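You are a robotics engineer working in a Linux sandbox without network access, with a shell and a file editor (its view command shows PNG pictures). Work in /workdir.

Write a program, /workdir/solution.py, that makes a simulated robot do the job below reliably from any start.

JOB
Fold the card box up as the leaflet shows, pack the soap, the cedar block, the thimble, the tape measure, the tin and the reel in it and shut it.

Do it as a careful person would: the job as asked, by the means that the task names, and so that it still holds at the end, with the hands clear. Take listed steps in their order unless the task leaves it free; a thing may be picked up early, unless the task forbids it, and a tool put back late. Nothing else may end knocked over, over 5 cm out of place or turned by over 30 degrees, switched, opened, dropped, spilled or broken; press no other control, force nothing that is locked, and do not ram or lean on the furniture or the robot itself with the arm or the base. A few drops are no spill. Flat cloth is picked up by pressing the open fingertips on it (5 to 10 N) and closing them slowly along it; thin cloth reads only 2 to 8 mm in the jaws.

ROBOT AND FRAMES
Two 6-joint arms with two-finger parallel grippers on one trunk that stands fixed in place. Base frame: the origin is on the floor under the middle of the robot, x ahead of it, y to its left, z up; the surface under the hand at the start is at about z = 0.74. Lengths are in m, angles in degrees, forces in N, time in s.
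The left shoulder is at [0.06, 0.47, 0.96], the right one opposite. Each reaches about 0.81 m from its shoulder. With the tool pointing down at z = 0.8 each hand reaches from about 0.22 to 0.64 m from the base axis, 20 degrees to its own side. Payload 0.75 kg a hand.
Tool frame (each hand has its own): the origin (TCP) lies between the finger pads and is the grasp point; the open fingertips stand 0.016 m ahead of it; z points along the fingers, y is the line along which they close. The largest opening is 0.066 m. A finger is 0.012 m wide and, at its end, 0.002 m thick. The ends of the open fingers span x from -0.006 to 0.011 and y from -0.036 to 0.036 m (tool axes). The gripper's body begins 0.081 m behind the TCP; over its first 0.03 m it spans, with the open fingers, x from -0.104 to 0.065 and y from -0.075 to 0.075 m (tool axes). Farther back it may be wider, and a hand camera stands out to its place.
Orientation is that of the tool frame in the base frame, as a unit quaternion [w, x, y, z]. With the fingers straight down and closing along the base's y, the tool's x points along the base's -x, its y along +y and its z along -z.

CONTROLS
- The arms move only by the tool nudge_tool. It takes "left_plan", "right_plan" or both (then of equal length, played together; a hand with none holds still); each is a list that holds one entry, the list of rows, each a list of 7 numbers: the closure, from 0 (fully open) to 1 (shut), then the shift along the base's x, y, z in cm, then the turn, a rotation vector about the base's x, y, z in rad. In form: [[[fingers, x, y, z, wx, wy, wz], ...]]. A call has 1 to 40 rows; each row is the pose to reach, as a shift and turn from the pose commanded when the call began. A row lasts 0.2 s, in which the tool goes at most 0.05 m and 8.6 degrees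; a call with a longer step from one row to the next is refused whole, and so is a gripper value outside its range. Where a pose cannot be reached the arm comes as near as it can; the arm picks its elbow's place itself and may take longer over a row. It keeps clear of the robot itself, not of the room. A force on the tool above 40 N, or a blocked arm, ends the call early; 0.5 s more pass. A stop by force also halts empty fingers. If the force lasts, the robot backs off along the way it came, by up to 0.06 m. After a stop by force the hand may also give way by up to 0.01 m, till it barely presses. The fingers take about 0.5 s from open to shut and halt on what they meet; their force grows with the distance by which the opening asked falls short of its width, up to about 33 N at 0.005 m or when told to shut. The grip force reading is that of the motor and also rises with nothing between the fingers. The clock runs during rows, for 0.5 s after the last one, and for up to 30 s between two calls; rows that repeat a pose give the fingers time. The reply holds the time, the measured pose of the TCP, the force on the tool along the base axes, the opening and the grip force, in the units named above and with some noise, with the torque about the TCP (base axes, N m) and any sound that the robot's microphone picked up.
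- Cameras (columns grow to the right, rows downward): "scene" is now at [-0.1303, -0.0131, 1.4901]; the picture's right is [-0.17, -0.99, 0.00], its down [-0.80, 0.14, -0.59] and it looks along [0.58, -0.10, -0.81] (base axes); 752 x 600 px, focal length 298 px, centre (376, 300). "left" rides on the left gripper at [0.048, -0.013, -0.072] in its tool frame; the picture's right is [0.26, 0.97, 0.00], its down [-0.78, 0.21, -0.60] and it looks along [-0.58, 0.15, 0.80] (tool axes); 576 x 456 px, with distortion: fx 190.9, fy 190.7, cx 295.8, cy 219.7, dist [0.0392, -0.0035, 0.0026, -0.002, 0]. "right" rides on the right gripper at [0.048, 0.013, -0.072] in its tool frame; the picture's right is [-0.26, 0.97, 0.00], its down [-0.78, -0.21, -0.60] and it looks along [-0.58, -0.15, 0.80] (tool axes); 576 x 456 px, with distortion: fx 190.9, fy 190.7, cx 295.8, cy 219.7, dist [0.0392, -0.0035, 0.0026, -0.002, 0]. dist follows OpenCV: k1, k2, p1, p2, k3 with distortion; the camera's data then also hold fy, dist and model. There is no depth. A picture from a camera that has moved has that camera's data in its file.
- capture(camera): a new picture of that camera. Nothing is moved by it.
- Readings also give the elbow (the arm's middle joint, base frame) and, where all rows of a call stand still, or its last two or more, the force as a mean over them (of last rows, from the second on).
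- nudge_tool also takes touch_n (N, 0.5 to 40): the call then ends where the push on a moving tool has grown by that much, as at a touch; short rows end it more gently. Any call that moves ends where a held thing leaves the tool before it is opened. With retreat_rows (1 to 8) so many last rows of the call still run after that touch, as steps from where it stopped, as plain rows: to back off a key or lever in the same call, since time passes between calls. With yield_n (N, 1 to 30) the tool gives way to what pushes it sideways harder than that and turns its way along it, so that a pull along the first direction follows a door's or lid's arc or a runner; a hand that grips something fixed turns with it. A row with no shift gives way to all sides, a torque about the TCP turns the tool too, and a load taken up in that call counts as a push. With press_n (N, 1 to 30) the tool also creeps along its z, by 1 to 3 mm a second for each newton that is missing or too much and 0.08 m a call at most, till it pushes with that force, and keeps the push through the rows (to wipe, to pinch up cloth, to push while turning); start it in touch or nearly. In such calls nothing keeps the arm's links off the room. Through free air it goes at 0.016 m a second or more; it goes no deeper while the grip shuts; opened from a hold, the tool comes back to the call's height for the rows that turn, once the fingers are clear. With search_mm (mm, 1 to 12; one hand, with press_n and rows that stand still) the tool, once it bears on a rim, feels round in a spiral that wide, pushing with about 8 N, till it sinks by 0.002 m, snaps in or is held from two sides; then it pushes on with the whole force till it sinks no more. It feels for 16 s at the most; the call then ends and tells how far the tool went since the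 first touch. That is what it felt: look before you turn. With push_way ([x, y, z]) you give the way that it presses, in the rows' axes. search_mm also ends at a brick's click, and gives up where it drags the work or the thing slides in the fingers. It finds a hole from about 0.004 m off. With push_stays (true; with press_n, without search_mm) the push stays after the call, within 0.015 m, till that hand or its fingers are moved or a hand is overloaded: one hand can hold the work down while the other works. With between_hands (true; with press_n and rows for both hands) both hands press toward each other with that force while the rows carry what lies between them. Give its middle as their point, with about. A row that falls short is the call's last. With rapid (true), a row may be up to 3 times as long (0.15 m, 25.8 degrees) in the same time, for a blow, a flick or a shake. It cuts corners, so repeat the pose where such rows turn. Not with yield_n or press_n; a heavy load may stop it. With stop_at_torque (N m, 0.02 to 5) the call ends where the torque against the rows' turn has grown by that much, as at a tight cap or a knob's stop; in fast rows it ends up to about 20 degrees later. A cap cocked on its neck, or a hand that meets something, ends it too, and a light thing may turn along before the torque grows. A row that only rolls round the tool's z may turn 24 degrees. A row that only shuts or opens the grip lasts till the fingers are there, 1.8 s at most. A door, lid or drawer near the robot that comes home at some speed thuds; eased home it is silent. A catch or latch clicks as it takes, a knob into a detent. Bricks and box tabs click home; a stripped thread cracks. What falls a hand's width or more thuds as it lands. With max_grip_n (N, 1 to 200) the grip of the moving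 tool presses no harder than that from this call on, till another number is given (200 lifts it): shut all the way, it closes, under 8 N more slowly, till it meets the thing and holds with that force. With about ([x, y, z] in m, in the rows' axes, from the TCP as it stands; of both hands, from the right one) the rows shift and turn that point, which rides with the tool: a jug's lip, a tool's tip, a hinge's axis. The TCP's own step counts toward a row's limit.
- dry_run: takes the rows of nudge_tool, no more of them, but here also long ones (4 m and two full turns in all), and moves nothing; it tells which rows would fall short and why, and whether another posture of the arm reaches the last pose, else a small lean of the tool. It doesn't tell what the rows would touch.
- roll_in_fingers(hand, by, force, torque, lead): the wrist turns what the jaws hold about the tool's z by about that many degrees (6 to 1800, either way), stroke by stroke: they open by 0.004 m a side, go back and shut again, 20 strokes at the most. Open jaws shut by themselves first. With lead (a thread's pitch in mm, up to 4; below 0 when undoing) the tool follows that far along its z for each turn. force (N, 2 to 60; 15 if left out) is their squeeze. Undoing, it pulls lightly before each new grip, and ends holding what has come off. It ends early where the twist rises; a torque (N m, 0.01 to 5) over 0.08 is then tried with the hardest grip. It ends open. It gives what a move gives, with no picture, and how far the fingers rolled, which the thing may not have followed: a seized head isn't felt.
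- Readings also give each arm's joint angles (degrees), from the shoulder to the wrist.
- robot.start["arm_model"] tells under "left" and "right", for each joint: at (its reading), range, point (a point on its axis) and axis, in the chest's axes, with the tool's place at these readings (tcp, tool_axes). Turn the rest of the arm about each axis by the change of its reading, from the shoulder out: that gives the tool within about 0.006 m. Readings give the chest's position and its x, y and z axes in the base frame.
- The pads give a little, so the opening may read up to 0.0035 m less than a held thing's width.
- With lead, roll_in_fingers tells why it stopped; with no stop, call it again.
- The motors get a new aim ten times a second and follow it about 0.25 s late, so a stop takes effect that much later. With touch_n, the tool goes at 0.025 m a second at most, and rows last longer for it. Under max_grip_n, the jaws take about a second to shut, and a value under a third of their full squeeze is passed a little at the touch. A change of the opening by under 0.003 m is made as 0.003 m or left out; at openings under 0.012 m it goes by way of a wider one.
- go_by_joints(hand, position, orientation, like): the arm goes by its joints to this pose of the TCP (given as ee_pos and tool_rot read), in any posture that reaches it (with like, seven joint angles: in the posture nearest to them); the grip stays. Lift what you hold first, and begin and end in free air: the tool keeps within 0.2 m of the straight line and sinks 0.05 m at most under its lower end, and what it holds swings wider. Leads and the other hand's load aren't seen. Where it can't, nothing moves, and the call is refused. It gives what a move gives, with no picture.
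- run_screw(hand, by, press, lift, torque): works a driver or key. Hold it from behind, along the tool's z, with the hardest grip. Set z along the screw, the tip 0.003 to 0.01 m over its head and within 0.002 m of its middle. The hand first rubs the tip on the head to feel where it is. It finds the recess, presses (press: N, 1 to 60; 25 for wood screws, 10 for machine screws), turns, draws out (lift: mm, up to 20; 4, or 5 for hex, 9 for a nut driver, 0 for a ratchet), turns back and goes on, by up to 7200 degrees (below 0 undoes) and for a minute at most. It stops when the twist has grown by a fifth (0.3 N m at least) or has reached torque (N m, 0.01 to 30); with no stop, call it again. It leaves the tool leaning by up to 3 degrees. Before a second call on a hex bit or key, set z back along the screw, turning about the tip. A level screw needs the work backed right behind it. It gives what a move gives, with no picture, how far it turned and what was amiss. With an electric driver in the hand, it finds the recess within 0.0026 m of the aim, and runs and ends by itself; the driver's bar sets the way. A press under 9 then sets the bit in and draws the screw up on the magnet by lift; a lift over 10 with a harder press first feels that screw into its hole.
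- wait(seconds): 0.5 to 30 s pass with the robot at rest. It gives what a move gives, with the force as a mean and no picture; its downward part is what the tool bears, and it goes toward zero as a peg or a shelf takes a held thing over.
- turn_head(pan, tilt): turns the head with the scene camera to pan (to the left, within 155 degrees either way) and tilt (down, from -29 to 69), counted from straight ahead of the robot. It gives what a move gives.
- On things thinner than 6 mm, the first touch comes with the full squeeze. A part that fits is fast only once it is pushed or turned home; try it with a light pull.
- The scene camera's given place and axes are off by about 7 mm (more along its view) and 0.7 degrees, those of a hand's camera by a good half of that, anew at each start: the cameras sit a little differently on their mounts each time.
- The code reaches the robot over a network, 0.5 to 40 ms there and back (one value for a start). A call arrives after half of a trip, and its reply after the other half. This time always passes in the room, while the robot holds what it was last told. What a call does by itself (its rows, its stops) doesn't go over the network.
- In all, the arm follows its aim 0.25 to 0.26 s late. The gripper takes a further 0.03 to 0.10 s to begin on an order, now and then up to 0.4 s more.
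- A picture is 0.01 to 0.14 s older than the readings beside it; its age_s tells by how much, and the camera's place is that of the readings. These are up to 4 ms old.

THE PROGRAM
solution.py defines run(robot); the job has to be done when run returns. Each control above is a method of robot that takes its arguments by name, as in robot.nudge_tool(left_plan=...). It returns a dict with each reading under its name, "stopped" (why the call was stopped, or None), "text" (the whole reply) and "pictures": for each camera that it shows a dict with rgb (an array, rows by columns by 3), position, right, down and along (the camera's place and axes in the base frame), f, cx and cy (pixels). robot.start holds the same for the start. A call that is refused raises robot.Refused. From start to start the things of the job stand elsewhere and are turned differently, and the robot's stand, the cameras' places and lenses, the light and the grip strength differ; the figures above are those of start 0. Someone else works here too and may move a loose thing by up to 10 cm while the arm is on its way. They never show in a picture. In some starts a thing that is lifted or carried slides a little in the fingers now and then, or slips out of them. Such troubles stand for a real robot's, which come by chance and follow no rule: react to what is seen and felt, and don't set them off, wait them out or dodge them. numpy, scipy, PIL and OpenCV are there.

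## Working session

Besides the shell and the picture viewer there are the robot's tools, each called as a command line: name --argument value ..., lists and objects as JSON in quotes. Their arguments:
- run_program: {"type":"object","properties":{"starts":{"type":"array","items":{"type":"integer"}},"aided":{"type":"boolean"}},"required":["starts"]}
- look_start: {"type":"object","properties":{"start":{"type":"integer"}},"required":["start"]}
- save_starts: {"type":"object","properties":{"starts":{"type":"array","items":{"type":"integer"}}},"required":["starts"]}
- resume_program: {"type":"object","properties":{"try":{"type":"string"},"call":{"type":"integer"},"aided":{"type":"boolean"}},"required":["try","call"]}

Start 0 reads:
clock: 0.0
left_ee_pos: [0.3148, 0.1628, 1.0547]
left_tool_rot: [-0.006, 0.001, 1.0, 0.008]
left_force: [0.4, 0.4, -0.5]
left_wrist_torque: [0.04, 0.0, -0.02]
left_grip_width: 0.066
left_finger_force: 0.0
left_joint angles: [50.3, 8.5, 0.0, 80.2, 0.0, 92.4, 50.2]
left_elbow: [0.1258, 0.39, 1.2481]
right_ee_pos: [0.3182, -0.7229, 0.9816]
right_tool_rot: [-0.01, 0.001, 1.0, 0.01]
right_force: [0.0, 0.8, 0.1]
right_wrist_torque: [-0.04, 0.0, -0.03]
right_grip_width: 0.066
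right_finger_force: 0.0
right_joint angles: [-44.3, 3.2, 0.0, 101.2, -0.1, 77.2, -44.2]
right_elbow: [0.115, -0.5229, 1.2562]
chest position: [0.0, -0.0001, 0.9599]
chest axes: [[1.0, 0.0, 0.0], [0.0, 1.0, 0.0], [0.0, 0.0, 1.0]]
head pan, tilt: [-9.7, 54.1]
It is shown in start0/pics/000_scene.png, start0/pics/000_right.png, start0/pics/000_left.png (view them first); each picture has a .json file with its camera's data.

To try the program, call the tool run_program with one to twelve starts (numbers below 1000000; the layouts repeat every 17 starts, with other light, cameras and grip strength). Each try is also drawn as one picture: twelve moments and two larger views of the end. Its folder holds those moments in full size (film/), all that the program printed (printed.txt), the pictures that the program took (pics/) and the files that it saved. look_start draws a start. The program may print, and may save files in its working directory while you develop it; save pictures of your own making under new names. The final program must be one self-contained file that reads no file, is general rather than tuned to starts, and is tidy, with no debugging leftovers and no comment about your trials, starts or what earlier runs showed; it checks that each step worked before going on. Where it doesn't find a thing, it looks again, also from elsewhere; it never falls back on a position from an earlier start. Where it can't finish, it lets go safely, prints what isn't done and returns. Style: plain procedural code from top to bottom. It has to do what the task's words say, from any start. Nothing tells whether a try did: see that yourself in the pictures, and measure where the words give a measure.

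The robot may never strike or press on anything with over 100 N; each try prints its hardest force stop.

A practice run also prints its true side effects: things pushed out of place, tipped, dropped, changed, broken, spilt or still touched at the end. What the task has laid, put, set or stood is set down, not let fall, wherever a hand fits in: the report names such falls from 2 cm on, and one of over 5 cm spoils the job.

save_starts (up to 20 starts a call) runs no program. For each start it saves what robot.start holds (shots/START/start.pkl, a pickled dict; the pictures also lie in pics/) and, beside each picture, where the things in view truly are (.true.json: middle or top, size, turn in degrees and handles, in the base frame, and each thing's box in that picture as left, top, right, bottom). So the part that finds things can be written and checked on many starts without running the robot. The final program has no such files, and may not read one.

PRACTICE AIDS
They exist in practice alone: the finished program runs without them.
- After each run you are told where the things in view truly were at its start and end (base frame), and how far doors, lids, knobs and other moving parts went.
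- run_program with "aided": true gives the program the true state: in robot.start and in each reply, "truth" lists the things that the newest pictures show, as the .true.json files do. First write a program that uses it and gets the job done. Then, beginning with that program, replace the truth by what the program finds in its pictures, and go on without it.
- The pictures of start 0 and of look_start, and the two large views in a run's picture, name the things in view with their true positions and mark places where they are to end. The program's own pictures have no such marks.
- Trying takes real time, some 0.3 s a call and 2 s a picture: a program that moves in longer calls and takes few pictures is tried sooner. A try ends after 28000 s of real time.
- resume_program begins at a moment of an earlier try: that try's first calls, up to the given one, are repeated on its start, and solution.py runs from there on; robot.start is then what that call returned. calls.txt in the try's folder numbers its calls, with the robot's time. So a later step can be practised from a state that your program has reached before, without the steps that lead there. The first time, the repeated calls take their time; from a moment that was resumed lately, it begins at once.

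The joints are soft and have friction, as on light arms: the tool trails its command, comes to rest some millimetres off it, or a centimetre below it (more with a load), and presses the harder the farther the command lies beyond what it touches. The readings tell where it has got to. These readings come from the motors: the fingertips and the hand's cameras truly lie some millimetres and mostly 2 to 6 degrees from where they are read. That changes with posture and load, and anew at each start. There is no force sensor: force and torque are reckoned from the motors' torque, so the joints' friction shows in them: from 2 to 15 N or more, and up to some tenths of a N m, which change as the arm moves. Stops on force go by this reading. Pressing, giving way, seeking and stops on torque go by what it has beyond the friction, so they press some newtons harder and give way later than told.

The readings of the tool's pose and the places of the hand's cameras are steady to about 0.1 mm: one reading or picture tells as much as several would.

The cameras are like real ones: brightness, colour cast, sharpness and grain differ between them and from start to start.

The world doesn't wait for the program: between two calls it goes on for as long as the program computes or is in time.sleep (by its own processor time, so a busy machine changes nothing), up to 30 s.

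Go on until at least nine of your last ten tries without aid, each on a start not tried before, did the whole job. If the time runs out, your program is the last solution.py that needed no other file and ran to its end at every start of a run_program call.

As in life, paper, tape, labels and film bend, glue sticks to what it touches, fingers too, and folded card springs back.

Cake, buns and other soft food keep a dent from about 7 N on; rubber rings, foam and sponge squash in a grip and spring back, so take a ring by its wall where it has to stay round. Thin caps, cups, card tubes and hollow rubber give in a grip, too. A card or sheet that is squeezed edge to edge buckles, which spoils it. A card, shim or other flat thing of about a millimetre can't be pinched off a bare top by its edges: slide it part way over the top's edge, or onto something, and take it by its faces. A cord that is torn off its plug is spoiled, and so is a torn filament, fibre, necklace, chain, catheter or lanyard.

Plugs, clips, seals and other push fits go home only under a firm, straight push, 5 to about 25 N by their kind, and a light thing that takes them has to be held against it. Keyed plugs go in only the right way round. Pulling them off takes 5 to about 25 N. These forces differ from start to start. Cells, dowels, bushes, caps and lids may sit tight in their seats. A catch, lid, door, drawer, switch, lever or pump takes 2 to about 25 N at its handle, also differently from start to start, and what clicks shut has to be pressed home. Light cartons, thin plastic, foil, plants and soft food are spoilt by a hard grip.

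```bash
cd /workdir; ls -laR . | head -50; cat start0/pics/*.json; nproc; free -g; python3 -V; python3 -c "import cv2, scipy, numpy; print(cv2.__version__, scipy.__version__, numpy.__version__)"
```

```text
.:
total 16
drwxr-xr-x  4 agent agent 4096 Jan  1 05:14 .
drwxr-xr-x 22 root  root  4096 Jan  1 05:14 ..
drwxr-xr-x  2 agent agent 4096 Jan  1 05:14 pics
drwxr-xr-x  3 agent agent 4096 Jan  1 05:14 start0

./pics:
total 8
drwxr-xr-x 2 agent agent 4096 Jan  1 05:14 .
drwxr-xr-x 4 agent agent 4096 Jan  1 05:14 ..

./start0:
total 12
drwxr-xr-x 3 agent agent 4096 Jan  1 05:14 .
drwxr-xr-x 4 agent agent 4096 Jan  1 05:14 ..
drwxr-xr-x 2 agent agent 4096 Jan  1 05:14 pics

./start0/pics:
total 1312
drwxr-xr-x 2 agent agent   4096 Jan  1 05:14 .
drwxr-xr-x 3 agent agent   4096 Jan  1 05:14 ..
-rw-r--r-- 1 agent agent    276 Jan  1  1970 000_left.json
-rw-r--r-- 1 agent agent 367891 Jan  1  1970 000_left.png
-rw-r--r-- 1 agent agent    278 Jan  1  1970 000_right.json
-rw-r--r-- 1 agent agent 285648 Jan  1  1970 000_right.png
-rw-r--r-- 1 agent agent    199 Jan  1  1970 000_scene.json
-rw-r--r-- 1 agent agent 666780 Jan  1  1970 000_scene.png
{"position": [0.2664, 0.1476, 1.1278], "right": [-0.2551, 0.9668, 0.0168], "down": [0.7834, 0.1965, 0.5896], "along": [0.5668, 0.1636, -0.8075], "f": 190.9, "cx": 295.8, "cy": 219.7, "fy": 190.7, "dist": [0.0392, -0.0035, 0.0026, -0.002, 0], "model": "radial", "age_s": 0.039}{"position": [0.2721, -0.7114, 1.0548], "right": [0.2569, 0.9664, 0.0112], "down": [0.7875, -0.2161, 0.5772], "along": [0.5602, -0.1395, -0.8165], "f": 190.9, "cx": 295.8, "cy": 219.7, "fy": 190.7, "dist": [0.0392, -0.0035, 0.0026, -0.002, 0], "model": "radial", "age_s": 0.023}{"position": [-0.1303, -0.0131, 1.4901], "right": [-0.1679, -0.9858, 0.0], "down": [-0.7986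, 0.136, -0.5863], "along": [0.578, -0.0984, -0.8101], "f": 297.9, "cx": 376.0, "cy": 300.0, "age_s": 0.016}2
               total        used        free      shared  buff/cache   available
Mem:               3           0           3           0           0           3
Swap:              0           0           0
Python 3.13.15
4.12.0 1.16.1 2.3.5
```

View /workdir/start0/pics/000_scene.png

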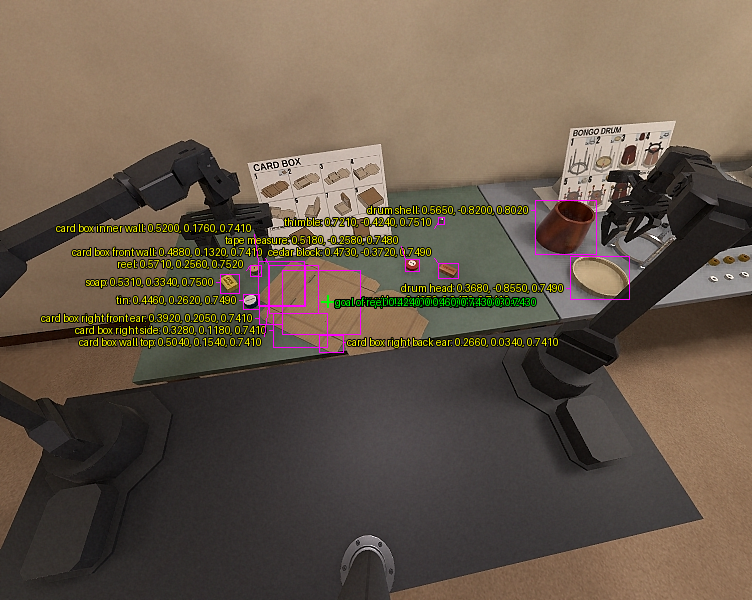

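View /workdir/start0/pics/000_right.png

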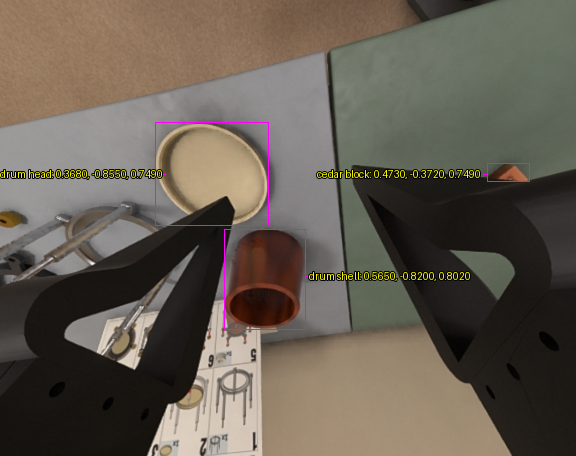

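View /workdir/start0/pics/000_left.png

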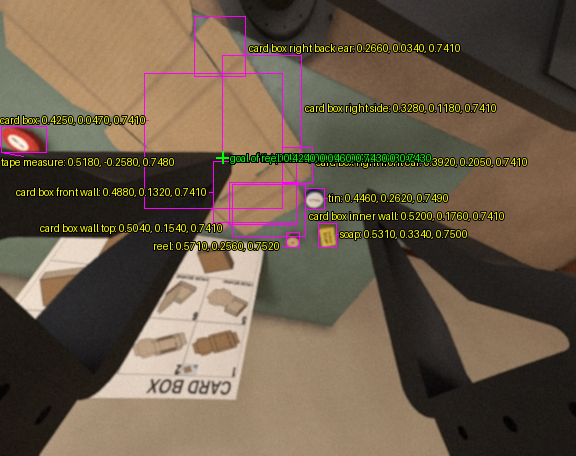

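save_starts --starts '[0,1,2,3,4,5,6,7,8,9,10,11,12,13,14,15,16]'

```text
shots/0: start.pkl, pics/000_scene.true.json, pics/000_right.true.json, pics/000_left.true.json
shots/1: start.pkl, pics/000_scene.true.json, pics/000_right.true.json, pics/000_left.true.json
shots/2: start.pkl, pics/000_scene.true.json, pics/000_right.true.json, pics/000_left.true.json
shots/3: start.pkl, pics/000_scene.true.json, pics/000_right.true.json, pics/000_left.true.json
shots/4: start.pkl, pics/000_scene.true.json, pics/000_right.true.json, pics/000_left.true.json
shots/5: start.pkl, pics/000_scene.true.json, pics/000_right.true.json, pics/000_left.true.json
shots/6: start.pkl, pics/000_scene.true.json, pics/000_right.true.json, pics/000_left.true.json
shots/7: start.pkl, pics/000_scene.true.json, pics/000_right.true.json, pics/000_left.true.json
shots/8: start.pkl, pics/000_scene.true.json, pics/000_right.true.json, pics/000_left.true.json
shots/9: start.pkl, pics/000_scene.true.json, pics/000_right.true.json, pics/000_left.true.json
shots/10: start.pkl, pics/000_scene.true.json, pics/000_right.true.json, pics/000_left.true.json
shots/11: start.pkl, pics/000_scene.true.json, pics/000_right.true.json, pics/000_left.true.json
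shots/12: start.pkl, pics/000_scene.true.json, pics/000_right.true.json, pics/000_left.true.json
shots/13: start.pkl, pics/000_scene.true.json, pics/000_right.true.json, pics/000_left.true.json
shots/14: start.pkl, pics/000_scene.true.json, pics/000_right.true.json, pics/000_left.true.json
shots/15: start.pkl, pics/000_scene.true.json, pics/000_right.true.json, pics/000_left.true.json
shots/16: start.pkl, pics/000_scene.true.json, pics/000_right.true.json, pics/000_left.true.json
```

```bash
cd /workdir; ls -R shots/0; cat shots/0/pics/000_scene.true.json; echo; python3 -c "
import pickle
s=pickle.load(open('shots/0/start.pkl','rb'))
for k,v in s.items():
    if k=='pictures':
        for c,p in v.items(): print(c,{a:(b if a!='rgb' else b.shape) for a,b in p.items()})
    else: print(k,repr(v))
"
```

```text
shots/0:
pics
start.pkl

shots/0/pics:
000_left.json
000_left.png
000_left.true.json
000_right.json
000_right.png
000_right.true.json
000_scene.json
000_scene.png
000_scene.true.json
{"time_s": 0.0, "things": [{"name": "card box", "centre": [0.425, 0.047, 0.741], "size": [0.193, 0.163, 0.003], "yaw": 144.0, "tilt": 0, "foot_top_z": [0.74, 0.743], "box": [282, 270, 360, 334]}, {"name": "soap", "centre": [0.531, 0.334, 0.75], "size": [0.058, 0.036, 0.02], "yaw": 32.0, "tilt": 0, "foot_top_z": [0.74, 0.76], "box": [220, 274, 239, 293]}, {"name": "card box inside", "top": [0.424, 0.046, 0.743], "size": [0.166, 0.126], "yaw": 144.0}, {"name": "cedar block", "centre": [0.473, -0.372, 0.749], "size": [0.056, 0.03, 0.018], "yaw": -135.0, "tilt": 0, "foot_top_z": [0.74, 0.758], "box": [438, 263, 458, 278]}, {"name": "thimble", "centre": [0.721, -0.424, 0.751], "size": [0.019, 0.019, 0.023], "yaw": 57.0, "tilt": 0, "foot_top_z": [0.74, 0.763], "box": [438, 217, 444, 224]}, {"name":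 "tape measure", "centre": [0.518, -0.258, 0.748], "size": [0.05, 0.046, 0.017], "yaw": 41.0, "tilt": 0, "foot_top_z": [0.74, 0.757], "box": [405, 259, 419, 271]}, {"name": "tin", "centre": [0.446, 0.262, 0.749], "size": [0.042, 0.042, 0.019], "yaw": 106.0, "tilt": 0, "foot_top_z": [0.74, 0.759], "box": [243, 294, 259, 309]}, {"name": "reel", "centre": [0.571, 0.256, 0.752], "size": [0.03, 0.03, 0.024], "yaw": 67.0, "tilt": 0, "foot_top_z": [0.74, 0.764], "box": [250, 265, 261, 276]}, {"name": "drum head", "centre": [0.368, -0.855, 0.749], "size": [0.17, 0.17, 0.019], "yaw": -90.0, "tilt": 0, "foot_top_z": [0.74, 0.759], "box": [570, 256, 629, 299]}, {"name": "card box right side", "centre": [0.328, 0.118, 0.741], "moves": "turns", "axis": [0.59, 0.81, 0.0], "pivot": [0.347, 0.104, 0.741], "now": 0.0, "shut_open": [90.0, 0.0], "box": [273, 313, 327, 347]}, {"name": "drum shell", "centre": [0.565, -0.82, 0.802], "size": [0.155, 0.155, 0.125], "yaw": -90.0, "tilt": 0, "foot_top_z": [0.74, 0.865], "box": [535, 200, 596, 254]}, {"name": "card box right front ear", "centre": [0.392, 0.205, 0.741], "handles": [[0.408, 0.221, 0.741]], "moves": "turns", "axis": [0.81, -0.59, 0.0], "pivot": [0.374, 0.182, 0.741], "now": -0.0, "shut_open": [90.0, 0.0], "box": [259, 306, 282, 324]}, {"name": "card box right back ear", "centre": [0.266, 0.034, 0.741], "handles": [[0.257, 0.015, 0.741]], "moves": "turns", "axis": [-0.81, 0.59, 0.0], "pivot": [0.281, 0.056, 0.741], "now": 0.0, "shut_open": [90.0, 0.0], "box": [319, 335, 343, 352]}, {"name": "card box front wall", "centre": [0.488, 0.132, 0.741], "moves": "turns", "axis": [0.81, -0.59, 0.0], "pivot": [0.473, 0.113, 0.741], "now": -0.0, "shut_open": [90.0, 0.0], "box": [269, 265, 318, 313]}, {"name": "card box wall top", "centre": [0.504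, 0.154, 0.741], "moves": "turns", "axis": [0.81, -0.59, 0.0], "pivot": [0.502, 0.151, 0.741], "now": -0.0, "shut_open": [90.0, 0.0], "box": [268, 265, 305, 306]}, {"name": "card box inner wall", "centre": [0.52, 0.176, 0.741], "handles": [[0.529, 0.188, 0.741]], "moves": "turns", "axis": [0.81, -0.59, 0.0], "pivot": [0.506, 0.157, 0.741], "now": -0.0, "shut_open": [90.0, 0.0], "box": [258, 261, 304, 305]}]}
stopped None
text 'clock: 0.0\nleft_ee_pos: [0.3148, 0.1628, 1.0547]\nleft_tool_rot: [-0.006, 0.001, 1.0, 0.008]\nleft_force: [0.4, 0.4, -0.5]\nleft_wrist_torque: [0.04, 0.0, -0.02]\nleft_grip_width: 0.066\nleft_finger_force: 0.0\nleft_joint angles: [50.3, 8.5, 0.0, 80.2, 0.0, 92.4, 50.2]\nleft_elbow: [0.1258, 0.39, 1.2481]\nright_ee_pos: [0.3182, -0.7229, 0.9816]\nright_tool_rot: [-0.01, 0.001, 1.0, 0.01]\nright_force: [0.0, 0.8, 0.1]\nright_wrist_torque: [-0.04, 0.0, -0.03]\nright_grip_width: 0.066\nright_finger_force: 0.0\nright_joint angles: [-44.3, 3.2, 0.0, 101.2, -0.1, 77.2, -44.2]\nright_elbow: [0.115, -0.5229, 1.2562]\nchest position: [0.0, -0.0001, 0.9599]\nchest axes: [[1.0, 0.0, 0.0], [0.0, 1.0, 0.0], [0.0, 0.0, 1.0]]\nhead pan, tilt: [-9.7, 54.1]'
clock 0.0
left_ee_pos [0.3148, 0.1628, 1.0547]
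left_tool_rot [-0.006, 0.001, 1.0, 0.008]
left_force [0.4, 0.4, -0.5]
left_wrist_torque [0.04, 0.0, -0.02]
left_grip_width 0.066
left_finger_force 0.0
left_joint angles [50.3, 8.5, 0.0, 80.2, 0.0, 92.4, 50.2]
left_elbow [0.1258, 0.39, 1.2481]
right_ee_pos [0.3182, -0.7229, 0.9816]
right_tool_rot [-0.01, 0.001, 1.0, 0.01]
right_force [0.0, 0.8, 0.1]
right_wrist_torque [-0.04, 0.0, -0.03]
right_grip_width 0.066
right_finger_force 0.0
right_joint angles [-44.3, 3.2, 0.0, 101.2, -0.1, 77.2, -44.2]
right_elbow [0.115, -0.5229, 1.2562]
chest position [0.0, -0.0001, 0.9599]
chest axes [[1.0, 0.0, 0.0], [0.0, 1.0, 0.0], [0.0, 0.0, 1.0]]
head pan, tilt [-9.7, 54.1]
scene {'position': array([-0.1303, -0.0131,  1.4901]), 'right': array([-0.1679, -0.9858,  0.    ]), 'down': array([-0.7986,  0.136 , -0.5863]), 'along': array([ 0.578 , -0.0984, -0.8101]), 'f': 297.9, 'cx': 376.0, 'cy': 300.0, 'age_s': 0.016, 'rgb': (600, 752, 3)}
right {'position': array([ 0.2721, -0.7114,  1.0548]), 'right': array([0.2569, 0.9664, 0.0112]), 'down': array([ 0.7875, -0.2161,  0.5772]), 'along': array([ 0.5602, -0.1395, -0.8165]), 'f': 190.9, 'cx': 295.8, 'cy': 219.7, 'fy': 190.7, 'dist': array([ 0.0392, -0.0035,  0.0026, -0.002 ,  0.    ]), 'model': 'radial', 'age_s': 0.023, 'rgb': (456, 576, 3)}
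left {'position': array([0.2664, 0.1476, 1.1278]), 'right': array([-0.2551,  0.9668,  0.0168]), 'down': array([0.7834, 0.1965, 0.5896]), 'along': array([ 0.5668,  0.1636, -0.8075]), 'f': 190.9, 'cx': 295.8, 'cy': 219.7, 'fy': 190.7, 'dist': array([ 0.0392, -0.0035,  0.0026, -0.002 ,  0.    ]), 'model': 'radial', 'age_s': 0.039, 'rgb': (456, 576, 3)}
arm_model {'left': {'at': [50.33, 8.51, 0.0, 80.2, 0.01, 92.45, 50.16], 'range': [[-175.0, 175.0], [-104.0, 70.0], [0.0, 0.0], [2.0, 178.0], [-175.0, 175.0], [-105.0, 126.0], [-175.0, 175.0]], 'point': [[0.06, 0.47, -0.048], [0.06, 0.47, 0.0], [0.06, 0.47, 0.0], [0.1259, 0.3905, 0.2879], [0.2536, 0.2366, 0.2924], [0.3174, 0.1596, 0.2946], [0.316, 0.1613, 0.1899]], 'axis': [[0.0, 0.0, -1.0], [0.7697, 0.6384, 0.0], [0.0, 0.0, 0.0], [0.7697, 0.6384, 0.0], [-0.6382, 0.7695, -0.0224], [0.7697, 0.6384, -0.0003], [0.0132, -0.0155, 0.9998]], 'slides': [False, False, False, False, False, False, False], 'tcp': [0.3149, 0.1627, 0.0949], 'tool_axes': [[-0.9999, 0.0021, 0.0124], [0.0023, 0.9999, 0.0154], [-0.0124, 0.0155, -0.9998]]}, 'right': {'at': [-44.35, 3.24, 0.0, 101.19, -0.09, 77.16, -44.24], 'range': [[-175.0, 175.0], [-104.0, 70.0], [0.0, 0.0], [2.0, 178.0], [-175.0, 175.0], [-105.0, 126.0], [-175.0, 175.0]], 'point': [[0.06, -0.47, -0.0481], [0.06, -0.47, 0.0], [0.06, -0.47, 0.0], [0.1147, -0.5234, 0.2962], [0.2532, -0.6588, 0.2463], [0.3224, -0.7265, 0.2214], [0.3202, -0.7246, 0.1167]], 'axis': [[0.0, 0.0, 1.0], [0.699, 0.7151, 0.0], [0.0, 0.0, 0.0], [0.699, 0.7151, 0.0], [0.6926, -0.677, -0.2492], [0.6987, 0.7154, -0.0015], [-0.021, 0.0184, -0.9996]], 'slides': [False, False, False, False, False, False, False], 'tcp': [0.3183, -0.7228, 0.0217], 'tool_axes': [[-0.9998, 0.0021, 0.0202], [0.0025, 0.9998, 0.0183], [-0.0202, 0.0184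, -0.9996]]}}
```

```bash
cd /workdir; mkdir -p dev; python3 -c "
from PIL import Image
ims=[Image.open(f'shots/{i}/pics/000_scene.png').convert('RGB').crop((100,100,652,420)) for i in range(17)]
for k in range(2):
    W=Image.new('RGB',(552*3,320*3))
    for j,im in enumerate(ims[k*9:k*9+9]): W.paste(im,(552*(j%3),320*(j//3)))
    W.save(f'dev/sheet{k}.png')
"
```

```text
(no output)
```

View /workdir/dev/sheet0.png

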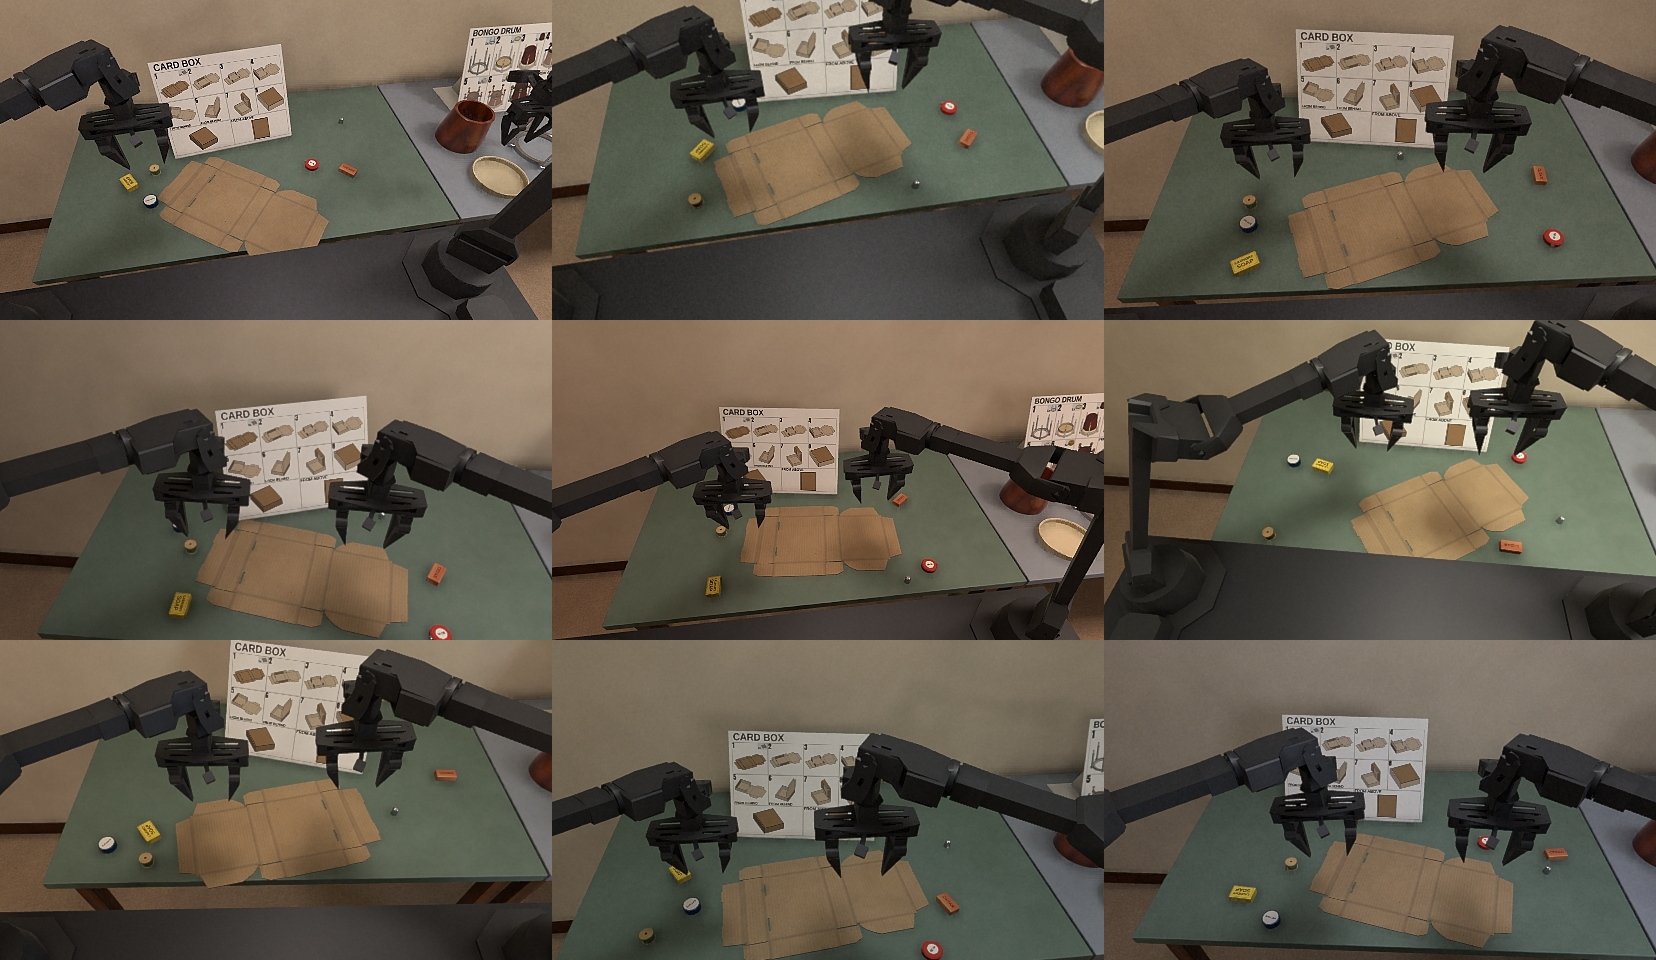

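View /workdir/dev/sheet1.png

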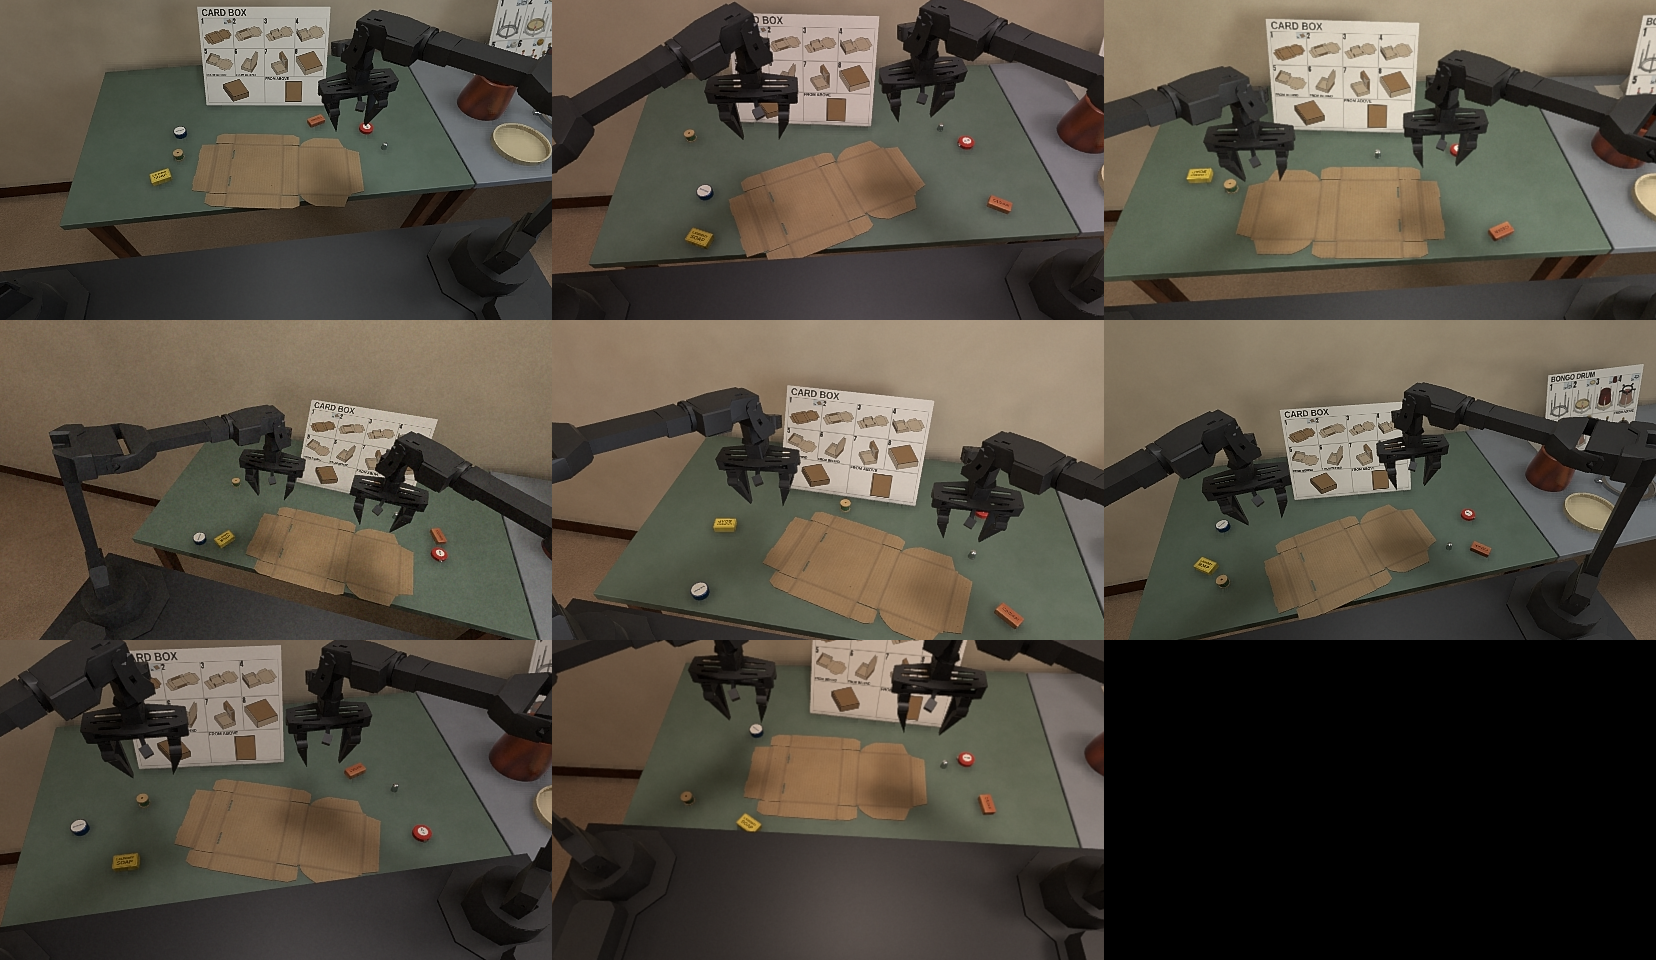

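```bash
cd /workdir; python3 -c "
import json,pickle
for i in range(17):
    T={}
    for c in ['scene','left','right']:
        for t in json.load(open(f'shots/{i}/pics/000_{c}.true.json'))['things']: T[t['name']]=t
    s=pickle.load(open(f'shots/{i}/start.pkl','rb'))
    print(i,'box',T['card box']['centre'],T['card box']['size'],T['card box']['yaw'],T.get('card box inside',{}).get('size'),'L',s['left_ee_pos'],'R',s['right_ee_pos'],s['head pan, tilt'],s['pictures']['scene']['position'],s['pictures']['scene']['f'],s['chest position'])
    print('    ',[(n,T[n]['centre'][:2],T[n]['size'],T[n]['yaw']) for n in ['soap','tin','reel','cedar block','thimble','tape measure'] if n in T])
    print('    ',[n[9:] for n in T if n.startswith('card box')])
"
```

```text
0 box [0.425, 0.047, 0.741] [0.193, 0.163, 0.003] 144.0 [0.166, 0.126] L [0.3148, 0.1628, 1.0547] R [0.3182, -0.7229, 0.9816] [-9.7, 54.1] [-0.1303 -0.0131  1.4901] 297.9 [0.0, -0.0001, 0.9599]
     [('soap', [0.531, 0.334], [0.058, 0.036, 0.02], 32.0), ('tin', [0.446, 0.262], [0.042, 0.042, 0.019], 106.0), ('reel', [0.571, 0.256], [0.03, 0.03, 0.024], 67.0), ('cedar block', [0.473, -0.372], [0.056, 0.03, 0.018], -135.0), ('thimble', [0.721, -0.424], [0.019, 0.019, 0.023], 57.0), ('tape measure', [0.518, -0.258], [0.05, 0.046, 0.017], 41.0)]
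     ['', 'inside', 'right side', 'right front ear', 'right back ear', 'front wall', 'wall top', 'inner wall']
1 box [0.418, -0.011, 0.741] [0.193, 0.163, 0.003] -164.0 [0.166, 0.126] L [0.3408, 0.0917, 0.9838] R [0.3636, -0.2059, 1.0314] [-9.5, 58.8] [-0.1358 -0.0119  1.484 ] 348.3 [0.0, -0.0, 0.9601]
     [('soap', [0.49, 0.216], [0.058, 0.036, 0.02], 140.0), ('tin', [0.646, 0.115], [0.042, 0.042, 0.019], 18.0), ('reel', [0.335, 0.228], [0.03, 0.03, 0.024], 76.0), ('cedar block', [0.421, -0.495], [0.056, 0.03, 0.018], 135.0), ('thimble', [0.299, -0.313], [0.019, 0.019, 0.023], -119.0), ('tape measure', [0.541, -0.481], [0.05, 0.046, 0.017], 35.0)]
     ['', 'inside', 'wall top', 'front wall', 'inner wall', 'right front ear', 'right side', 'right lid wing', 'left front ear', 'right back ear']
2 box [0.41, -0.001, 0.741] [0.193, 0.163, 0.003] -163.0 [0.166, 0.126] L [0.3823, 0.1683, 0.9742] R [0.3093, -0.171, 1.0564] [-2.1, 51.1] [-0.126  -0.0031  1.4943] 374.3 [-0.0001, -0.0, 0.96]
     [('soap', [0.307, 0.279], [0.058, 0.036, 0.02], -64.0), ('tin', [0.418, 0.293], [0.042, 0.042, 0.019], 53.0), ('reel', [0.483, 0.298], [0.03, 0.03, 0.024], 108.0), ('cedar block', [0.543, -0.468], [0.056, 0.03, 0.018], 172.0), ('thimble', [0.636, -0.098], [0.019, 0.019, 0.023], 155.0), ('tape measure', [0.342, -0.439], [0.05, 0.046, 0.017], 154.0)]
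     ['', 'inside', 'inner wall', 'wall top', 'front wall', 'left front ear', 'right front ear', 'left side', 'right back ear', 'right side']
3 box [0.461, 0.038, 0.741] [0.193, 0.163, 0.003] 170.0 [0.166, 0.126] L [0.3197, 0.152, 1.0225] R [0.3303, -0.1245, 1.0161] [4.4, 44.4] [-0.1196  0.0067  1.5042] 376.4 [0.0, 0.0001, 0.96]
     [('soap', [0.327, 0.25], [0.058, 0.036, 0.02], 178.0), ('tin', [0.578, 0.314], [0.042, 0.042, 0.019], -100.0), ('reel', [0.5, 0.265], [0.03, 0.03, 0.024], -121.0), ('cedar block', [0.466, -0.359], [0.056, 0.03, 0.018], 149.0), ('thimble', [0.665, -0.249], [0.019, 0.019, 0.023], 0.0), ('tape measure', [0.3, -0.329], [0.05, 0.046, 0.017], 110.0)]
     ['', 'inside', 'right lid wing', 'right front ear', 'right back ear', 'lid', 'right side', 'back wall', 'lid flap', 'front wall']
4 box [0.477, 0.011, 0.741] [0.193, 0.163, 0.003] 175.0 [0.166, 0.126] L [0.3271, 0.1355, 1.0124] R [0.3742, -0.1836, 1.0125] [-6.4, 48.3] [-0.1236 -0.0093  1.4983] 289.9 [-0.0, 0.0, 0.9602]
     [('soap', [0.321, 0.267], [0.058, 0.036, 0.02], -178.0), ('tin', [0.627, 0.255], [0.042, 0.042, 0.019], -8.0), ('reel', [0.524, 0.27], [0.03, 0.03, 0.024], 6.0), ('cedar block', [0.607, -0.363], [0.056, 0.03, 0.018], 130.0), ('thimble', [0.281, -0.293], [0.019, 0.019, 0.023], -144.0), ('tape measure', [0.32, -0.374], [0.05, 0.046, 0.017], -85.0)]
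     ['', 'inside', 'right lid wing', 'right front ear', 'lid', 'right back ear', 'right side', 'back wall', 'lid flap', 'front wall']
5 box [0.337, -0.077, 0.741] [0.193, 0.163, 0.003] -148.0 [0.166, 0.126] L [0.3477, 0.0628, 1.0198] R [0.3064, -0.1771, 1.069] [5.0, 57.9] [-0.1338  0.0063  1.4851] 312.3 [-0.0, 0.0001, 0.9598]
     [('soap', [0.504, 0.238], [0.058, 0.036, 0.02], 72.0), ('tin', [0.519, 0.334], [0.042, 0.042, 0.019], 92.0), ('reel', [0.249, 0.339], [0.03, 0.03, 0.024], 11.0), ('cedar block', [0.27, -0.311], [0.056, 0.03, 0.018], 85.0), ('thimble', [0.369, -0.464], [0.019, 0.019, 0.023], -84.0), ('tape measure', [0.601, -0.384], [0.05, 0.046, 0.017], -54.0)]
     ['', 'inside', 'left front ear', 'front wall', 'wall top', 'inner wall', 'left side', 'right back ear', 'right side', 'back wall']
6 box [0.452, -0.073, 0.741] [0.193, 0.163, 0.003] 12.0 [0.166, 0.126] L [0.334, 0.1136, 0.999] R [0.3228, -0.1429, 1.0348] [-1.5, 54.4] [-0.1296 -0.002   1.4896] 364.1 [-0.0002, 0.0001, 0.9601]
     [('soap', [0.428, 0.318], [0.058, 0.036, 0.02], 37.0), ('tin', [0.392, 0.415], [0.042, 0.042, 0.019], 146.0), ('reel', [0.343, 0.308], [0.03, 0.03, 0.024], -77.0), ('cedar block', [0.617, -0.493], [0.056, 0.03, 0.018], -94.0), ('thimble', [0.487, -0.321], [0.019, 0.019, 0.023], 158.0), ('tape measure', [0.703, -0.363], [0.05, 0.046, 0.017], 53.0)]
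     ['', 'inside', 'left lid wing', 'lid', 'left back ear', 'lid flap', 'back wall', 'left side', 'left front ear', 'right lid wing']
7 box [0.451, 0.01, 0.741] [0.193, 0.163, 0.003] -174.0 [0.166, 0.126] L [0.3754, 0.1818, 0.9777] R [0.2708, -0.1018, 1.0618] [-5.5, 43.8] [-0.1185 -0.0086  1.5043] 378.3 [0.0001, -0.0, 0.9602]
     [('soap', [0.57, 0.316], [0.058, 0.036, 0.02], -145.0), ('tin', [0.456, 0.268], [0.042, 0.042, 0.019], 136.0), ('reel', [0.378, 0.354], [0.03, 0.03, 0.024], -112.0), ('cedar block', [0.404, -0.362], [0.056, 0.03, 0.018], -159.0), ('thimble', [0.612, -0.432], [0.019, 0.019, 0.023], -69.0), ('tape measure', [0.283, -0.286], [0.05, 0.046, 0.017], -47.0)]
     ['', 'inside', 'inner wall', 'wall top', 'front wall', 'right front ear', 'right side', 'left front ear', 'right back ear', 'left side']
8 box [0.485, 0.01, 0.741] [0.193, 0.163, 0.003] 166.0 [0.166, 0.126] L [0.3331, 0.1198, 1.0254] R [0.3126, -0.1654, 1.0383] [1.7, 45.5] [-0.1204  0.0026  1.5025] 363.5 [-0.0, 0.0001, 0.96]
     [('soap', [0.415, 0.371], [0.058, 0.036, 0.02], 84.0), ('tin', [0.345, 0.281], [0.042, 0.042, 0.019], 76.0), ('reel', [0.516, 0.268], [0.03, 0.03, 0.024], 68.0), ('cedar block', [0.584, -0.458], [0.056, 0.03, 0.018], -83.0), ('thimble', [0.526, -0.419], [0.019, 0.019, 0.023], 63.0), ('tape measure', [0.623, -0.27], [0.05, 0.046, 0.017], 33.0)]
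     ['', 'inside', 'right front ear', 'right lid wing', 'right side', 'right back ear', 'lid', 'lid flap', 'back wall', 'front wall']
9 box [0.477, -0.007, 0.741] [0.193, 0.163, 0.003] 171.0 [0.166, 0.126] L [0.3416, 0.6985, 1.0421] R [0.3549, -0.22, 1.0207] [-6.6, 56.9] [-0.133  -0.0085  1.4864] 313.2 [0.0, 0.0, 0.9599]
     [('soap', [0.47, 0.279], [0.058, 0.036, 0.02], -73.0), ('tin', [0.652, 0.231], [0.042, 0.042, 0.019], 102.0), ('reel', [0.55, 0.23], [0.03, 0.03, 0.024], 82.0), ('cedar block', [0.652, -0.227], [0.056, 0.03, 0.018], 110.0), ('thimble', [0.511, -0.423], [0.019, 0.019, 0.023], 9.0), ('tape measure', [0.599, -0.387], [0.05, 0.046, 0.017], 6.0)]
     ['', 'inside', 'right lid wing', 'lid', 'lid flap', 'right back ear', 'back wall', 'left lid wing', 'right side', 'left back ear']
10 box [0.377, 0.029, 0.741] [0.193, 0.163, 0.003] -161.0 [0.166, 0.126] L [0.3421, 0.0897, 1.0384] R [0.3888, -0.2144, 1.0252] [-3.4, 55.3] [-0.1306 -0.0045  1.4886] 344.7 [-0.0, 0.0001, 0.96]
     [('soap', [0.286, 0.288], [0.058, 0.036, 0.02], -114.0), ('tin', [0.426, 0.294], [0.042, 0.042, 0.019], -119.0), ('reel', [0.64, 0.367], [0.03, 0.03, 0.024], 127.0), ('cedar block', [0.33, -0.474], [0.056, 0.03, 0.018], -122.0), ('thimble', [0.622, -0.394], [0.019, 0.019, 0.023], -58.0), ('tape measure', [0.553, -0.45], [0.05, 0.046, 0.017], 109.0)]
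     ['', 'inside', 'right lid wing', 'lid', 'front wall', 'lid flap', 'wall top', 'inner wall', 'right back ear', 'back wall']
11 box [0.443, -0.026, 0.741] [0.193, 0.163, 0.003] -3.0 [0.166, 0.126] L [0.374, 0.1853, 0.9665] R [0.3845, -0.1619, 0.9735] [-4.5, 51.8] [-0.1269 -0.0062  1.4932] 371.8 [0.0001, -0.0001, 0.9599]
     [('soap', [0.574, 0.424], [0.058, 0.036, 0.02], 90.0), ('tin', [0.736, 0.34], [0.042, 0.042, 0.019], 35.0), ('reel', [0.529, 0.333], [0.03, 0.03, 0.024], -7.0), ('cedar block', [0.349, -0.341], [0.056, 0.03, 0.018], 111.0), ('thimble', [0.63, -0.059], [0.019, 0.019, 0.023], -50.0), ('tape measure', [0.63, -0.293], [0.05, 0.046, 0.017], -177.0)]
     ['', 'inside', 'left lid wing', 'wall top', 'inner wall', 'lid', 'front wall', 'left front ear', 'left back ear', 'lid flap']
12 box [0.418, 0.077, 0.741] [0.193, 0.163, 0.003] 178.0 [0.166, 0.126] L [0.3752, 0.1832, 0.9962] R [0.3431, -0.0782, 1.0016] [15.7, 48.9] [-0.1267  0.0226  1.4975] 288.0 [0.0001, -0.0002, 0.96]
     [('soap', [0.365, 0.345], [0.058, 0.036, 0.02], -33.0), ('tin', [0.344, 0.424], [0.042, 0.042, 0.019], -173.0), ('reel', [0.628, 0.406], [0.03, 0.03, 0.024], 113.0), ('cedar block', [0.568, -0.324], [0.056, 0.03, 0.018], -159.0), ('thimble', [0.623, -0.189], [0.019, 0.019, 0.023], -9.0), ('tape measure', [0.492, -0.322], [0.05, 0.046, 0.017], -178.0)]
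     ['', 'inside', 'front wall', 'wall top', 'inner wall', 'right front ear', 'right lid wing', 'right back ear', 'lid', 'back wall']
13 box [0.447, 0.075, 0.741] [0.193, 0.163, 0.003] 166.0 [0.166, 0.126] L [0.3821, 0.2309, 1.0038] R [0.3795, -0.1717, 0.9801] [9.9, 46.3] [-0.1224  0.0147  1.5014] 365.3 [0.0, 0.0, 0.9599]
     [('soap', [0.505, 0.413], [0.058, 0.036, 0.02], 101.0), ('tin', [0.289, 0.393], [0.042, 0.042, 0.019], 140.0), ('reel', [0.643, 0.093], [0.03, 0.03, 0.024], 53.0), ('cedar block', [0.357, -0.328], [0.056, 0.03, 0.018], -131.0), ('thimble', [0.526, -0.262], [0.019, 0.019, 0.023], -92.0), ('tape measure', [0.698, -0.305], [0.05, 0.046, 0.017], 48.0)]
     ['', 'inside', 'lid', 'lid flap', 'right lid wing', 'right front ear', 'left lid wing', 'back wall', 'wall top', 'front wall']
14 box [0.381, 0.02, 0.741] [0.193, 0.163, 0.003] -167.0 [0.166, 0.126] L [0.3275, 0.1337, 1.0438] R [0.3671, -0.1995, 1.0306] [-12.9, 50.0] [-0.1268 -0.0183  1.4958] 297.1 [0.0001, 0.0, 0.9601]
     [('soap', [0.444, 0.382], [0.058, 0.036, 0.02], -126.0), ('tin', [0.594, 0.351], [0.042, 0.042, 0.019], -44.0), ('reel', [0.377, 0.327], [0.03, 0.03, 0.024], -73.0), ('cedar block', [0.314, -0.427], [0.056, 0.03, 0.018], 46.0), ('thimble', [0.347, -0.339], [0.019, 0.019, 0.023], -49.0), ('tape measure', [0.453, -0.45], [0.05, 0.046, 0.017], -145.0)]
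     ['', 'inside', 'right lid wing', 'lid', 'wall top', 'front wall', 'inner wall', 'lid flap', 'right back ear', 'back wall']
15 box [0.405, -0.031, 0.741] [0.193, 0.163, 0.003] 161.0 [0.166, 0.126] L [0.3279, 0.1338, 1.0559] R [0.3757, -0.1805, 0.9888] [-8.7, 57.3] [-0.1338 -0.0112  1.4859] 356.0 [0.0, 0.0, 0.9601]
     [('soap', [0.339, 0.282], [0.058, 0.036, 0.02], -91.0), ('tin', [0.462, 0.408], [0.042, 0.042, 0.019], -74.0), ('reel', [0.525, 0.25], [0.03, 0.03, 0.024], -176.0), ('cedar block', [0.546, -0.341], [0.056, 0.03, 0.018], -70.0), ('thimble', [0.468, -0.432], [0.019, 0.019, 0.023], 143.0), ('tape measure', [0.311, -0.449], [0.05, 0.046, 0.017], 180.0)]
     ['', 'inside', 'back wall', 'lid', 'left lid wing', 'left back ear', 'right lid wing', 'right back ear', 'lid flap', 'left side']
16 box [0.414, 0.1, 0.741] [0.193, 0.163, 0.003] 179.0 [0.166, 0.126] L [0.3582, 0.2158, 1.0099] R [0.3259, -0.1364, 1.028] [3.3, 64.8] [-0.1427  0.0037  1.4768] 311.8 [-0.0001, 0.0001, 0.96]
     [('soap', [0.236, 0.25], [0.058, 0.036, 0.02], -123.0), ('tin', [0.564, 0.285], [0.042, 0.042, 0.019], 51.0), ('reel', [0.307, 0.433], [0.03, 0.03, 0.024], -10.0), ('cedar block', [0.334, -0.379], [0.056, 0.03, 0.018], -173.0), ('thimble', [0.465, -0.279], [0.019, 0.019, 0.023], 3.0), ('tape measure', [0.486, -0.341], [0.05, 0.046, 0.017], 81.0)]
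     ['', 'inside', 'front wall', 'wall top', 'right front ear', 'inner wall', 'right lid wing', 'right side', 'lid', 'lid flap']
```

look_start --start 9

```text
clock: 0.0
left_ee_pos: [0.3416, 0.6985, 1.0421]
left_tool_rot: [-0.011, -0.002, 1.0, -0.008]
left_force: [-0.3, -0.3, 0.2]
left_wrist_torque: [-0.01, 0.01, -0.01]
left_grip_width: 0.066
left_finger_force: 0.2
left_joint angles: [-39.0, 1.7, 0.0, 91.4, -0.1, 88.4, -38.8]
left_elbow: [0.113, 0.5132, 1.2582]
right_ee_pos: [0.3549, -0.22, 1.0207]
right_tool_rot: [-0.007, -0.002, 1.0, -0.005]
right_force: [-0.6, -0.3, 0.5]
right_wrist_torque: [-0.02, 0.0, -0.02]
right_grip_width: 0.066
right_finger_force: 0.0
right_joint angles: [40.3, 6.3, 0.0, 89.7, 0.1, 85.1, 40.0]
right_elbow: [0.1301, -0.4112, 1.2521]
chest position: [0.0, 0.0, 0.9599]
chest axes: [[1.0, 0.0, 0.0], [0.0, 1.0, 0.0], [0.0, 0.0, 1.0]]
head pan, tilt: [-6.6, 56.9]
pictures: runs/002_start9/pics/000_scene.png, runs/002_start9/pics/000_right.png, runs/002_start9/pics/000_left.png
```

View /workdir/runs/002_start9/pics/000_scene.png

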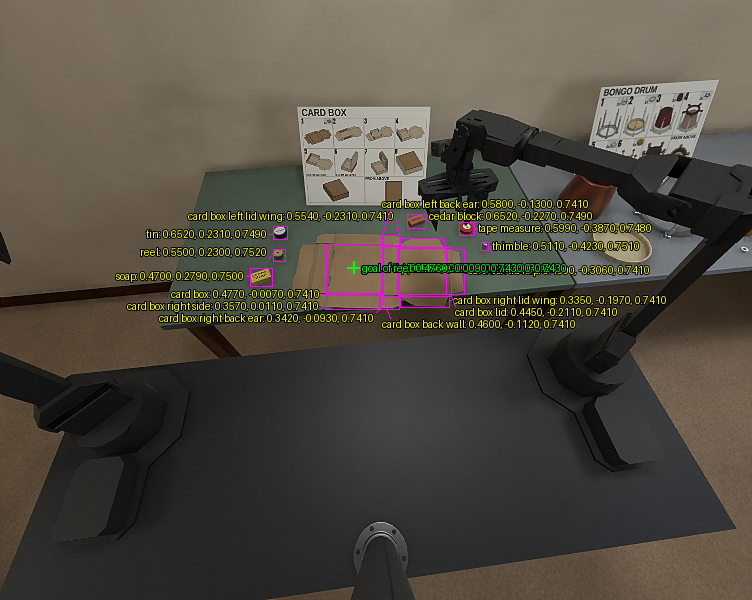

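```bash
cd /workdir; python3 -c "
import json,pickle,numpy as np
np.set_printoptions(precision=4,suppress=True,linewidth=150)
from collections import defaultdict
D=defaultdict(list)
for i in range(17):
    T={}
    for c in ['scene','left','right']:
        for t in json.load(open(f'shots/{i}/pics/000_{c}.true.json'))['things']: T[t['name']]=t
    b=T['card box']; 
    y=np.radians(b['yaw']); R=np.array([[np.cos(y),-np.sin(y),0],[np.sin(y),np.cos(y),0],[0,0,1]]); c=np.array(T['card box inside']['top'])
    for n,t in T.items():
        if 'pivot' in t:
            D[n].append(np.r_[R.T@(np.array(t['centre'])-c),R.T@(np.array(t['pivot'])-c),R.T@np.array(t['axis']),R.T@(np.array(t['handles'][0])-c) if 'handles' in t else [0,0,0],t['shut_open']])
    D['box'].append(R.T@(np.array(b['centre'])-c))
for n in sorted(D): print(n,len(D[n]),np.mean(D[n],0))
"

```

```text
box 17 [-0.0001 -0.0017 -0.002 ]
card box back wall 11 [-0.0003  0.1041 -0.002  -0.0003  0.0797 -0.002   0.9999  0.0022  0.      0.      0.      0.     90.      0.    ]
card box front wall 14 [ 0.     -0.1073 -0.002   0.0001 -0.0833 -0.002  -1.0003 -0.0019  0.      0.      0.      0.     90.      0.    ]
card box inner wall 10 [ 0.     -0.1617 -0.002   0.0002 -0.1379 -0.002  -0.9998 -0.0012  0.      0.0001 -0.1773 -0.002  90.      0.    ]
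card box left back ear 4 [-0.1203  0.104  -0.002  -0.1215  0.0771 -0.002   0.9999 -0.0037  0.     -0.1107  0.1246 -0.002  90.      0.    ]
card box left front ear 6 [-0.1207 -0.109  -0.002  -0.1216 -0.0797 -0.002  -1.0005  0.0016  0.     -0.1113 -0.1318 -0.002  90.      0.    ]
card box left lid wing 5 [-0.1101  0.2079 -0.002  -0.0917  0.2049 -0.002   0.0026  0.9997  0.     -0.1235  0.219  -0.002  90.      0.    ]
card box left side 5 [-0.1212 -0.0019 -0.002  -0.0968 -0.0019 -0.002   0.0006  1.      0.      0.      0.      0.     90.      0.    ]
card box lid 12 [-0.0003  0.2045 -0.002  -0.0003  0.128  -0.002   0.9999  0.0012  0.      0.      0.      0.     90.      0.    ]
card box lid flap 11 [-0.0003  0.3008 -0.002  -0.0003  0.2811 -0.002   0.9999  0.0009  0.     -0.0004  0.313  -0.002  90.      0.    ]
card box right back ear 13 [ 0.12    0.1037 -0.002   0.121   0.077  -0.002   1.0001  0.0028  0.      0.1161  0.1242 -0.002  90.      0.    ]
card box right front ear 10 [ 0.1206 -0.1088 -0.002   0.1212 -0.0798 -0.002  -1.0008 -0.0024  0.      0.1166 -0.1316 -0.002  90.      0.    ]
card box right lid wing 12 [ 0.1101  0.2079 -0.002   0.0917  0.2048 -0.002   0.0014 -0.9996  0.      0.1236  0.2188 -0.002  90.      0.    ]
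card box right side 10 [ 0.1206 -0.0014 -0.002   0.0964 -0.0014 -0.002   0.0023 -1.0011  0.      0.      0.      0.     90.      0.    ]
card box wall top 11 [-0.0001 -0.1348 -0.002  -0.0001 -0.131  -0.002  -0.9998 -0.0012  0.      0.      0.      0.     90.      0.    ]
```

```bash
cd /workdir; python3 -c "
from PIL import Image
a=Image.open('shots/11/pics/000_scene.png').convert('RGB').crop((255,110,425,240)).resize((1360,1040),Image.LANCZOS); a.save('dev/leaf.png')
"

```

```text
(no output)
```

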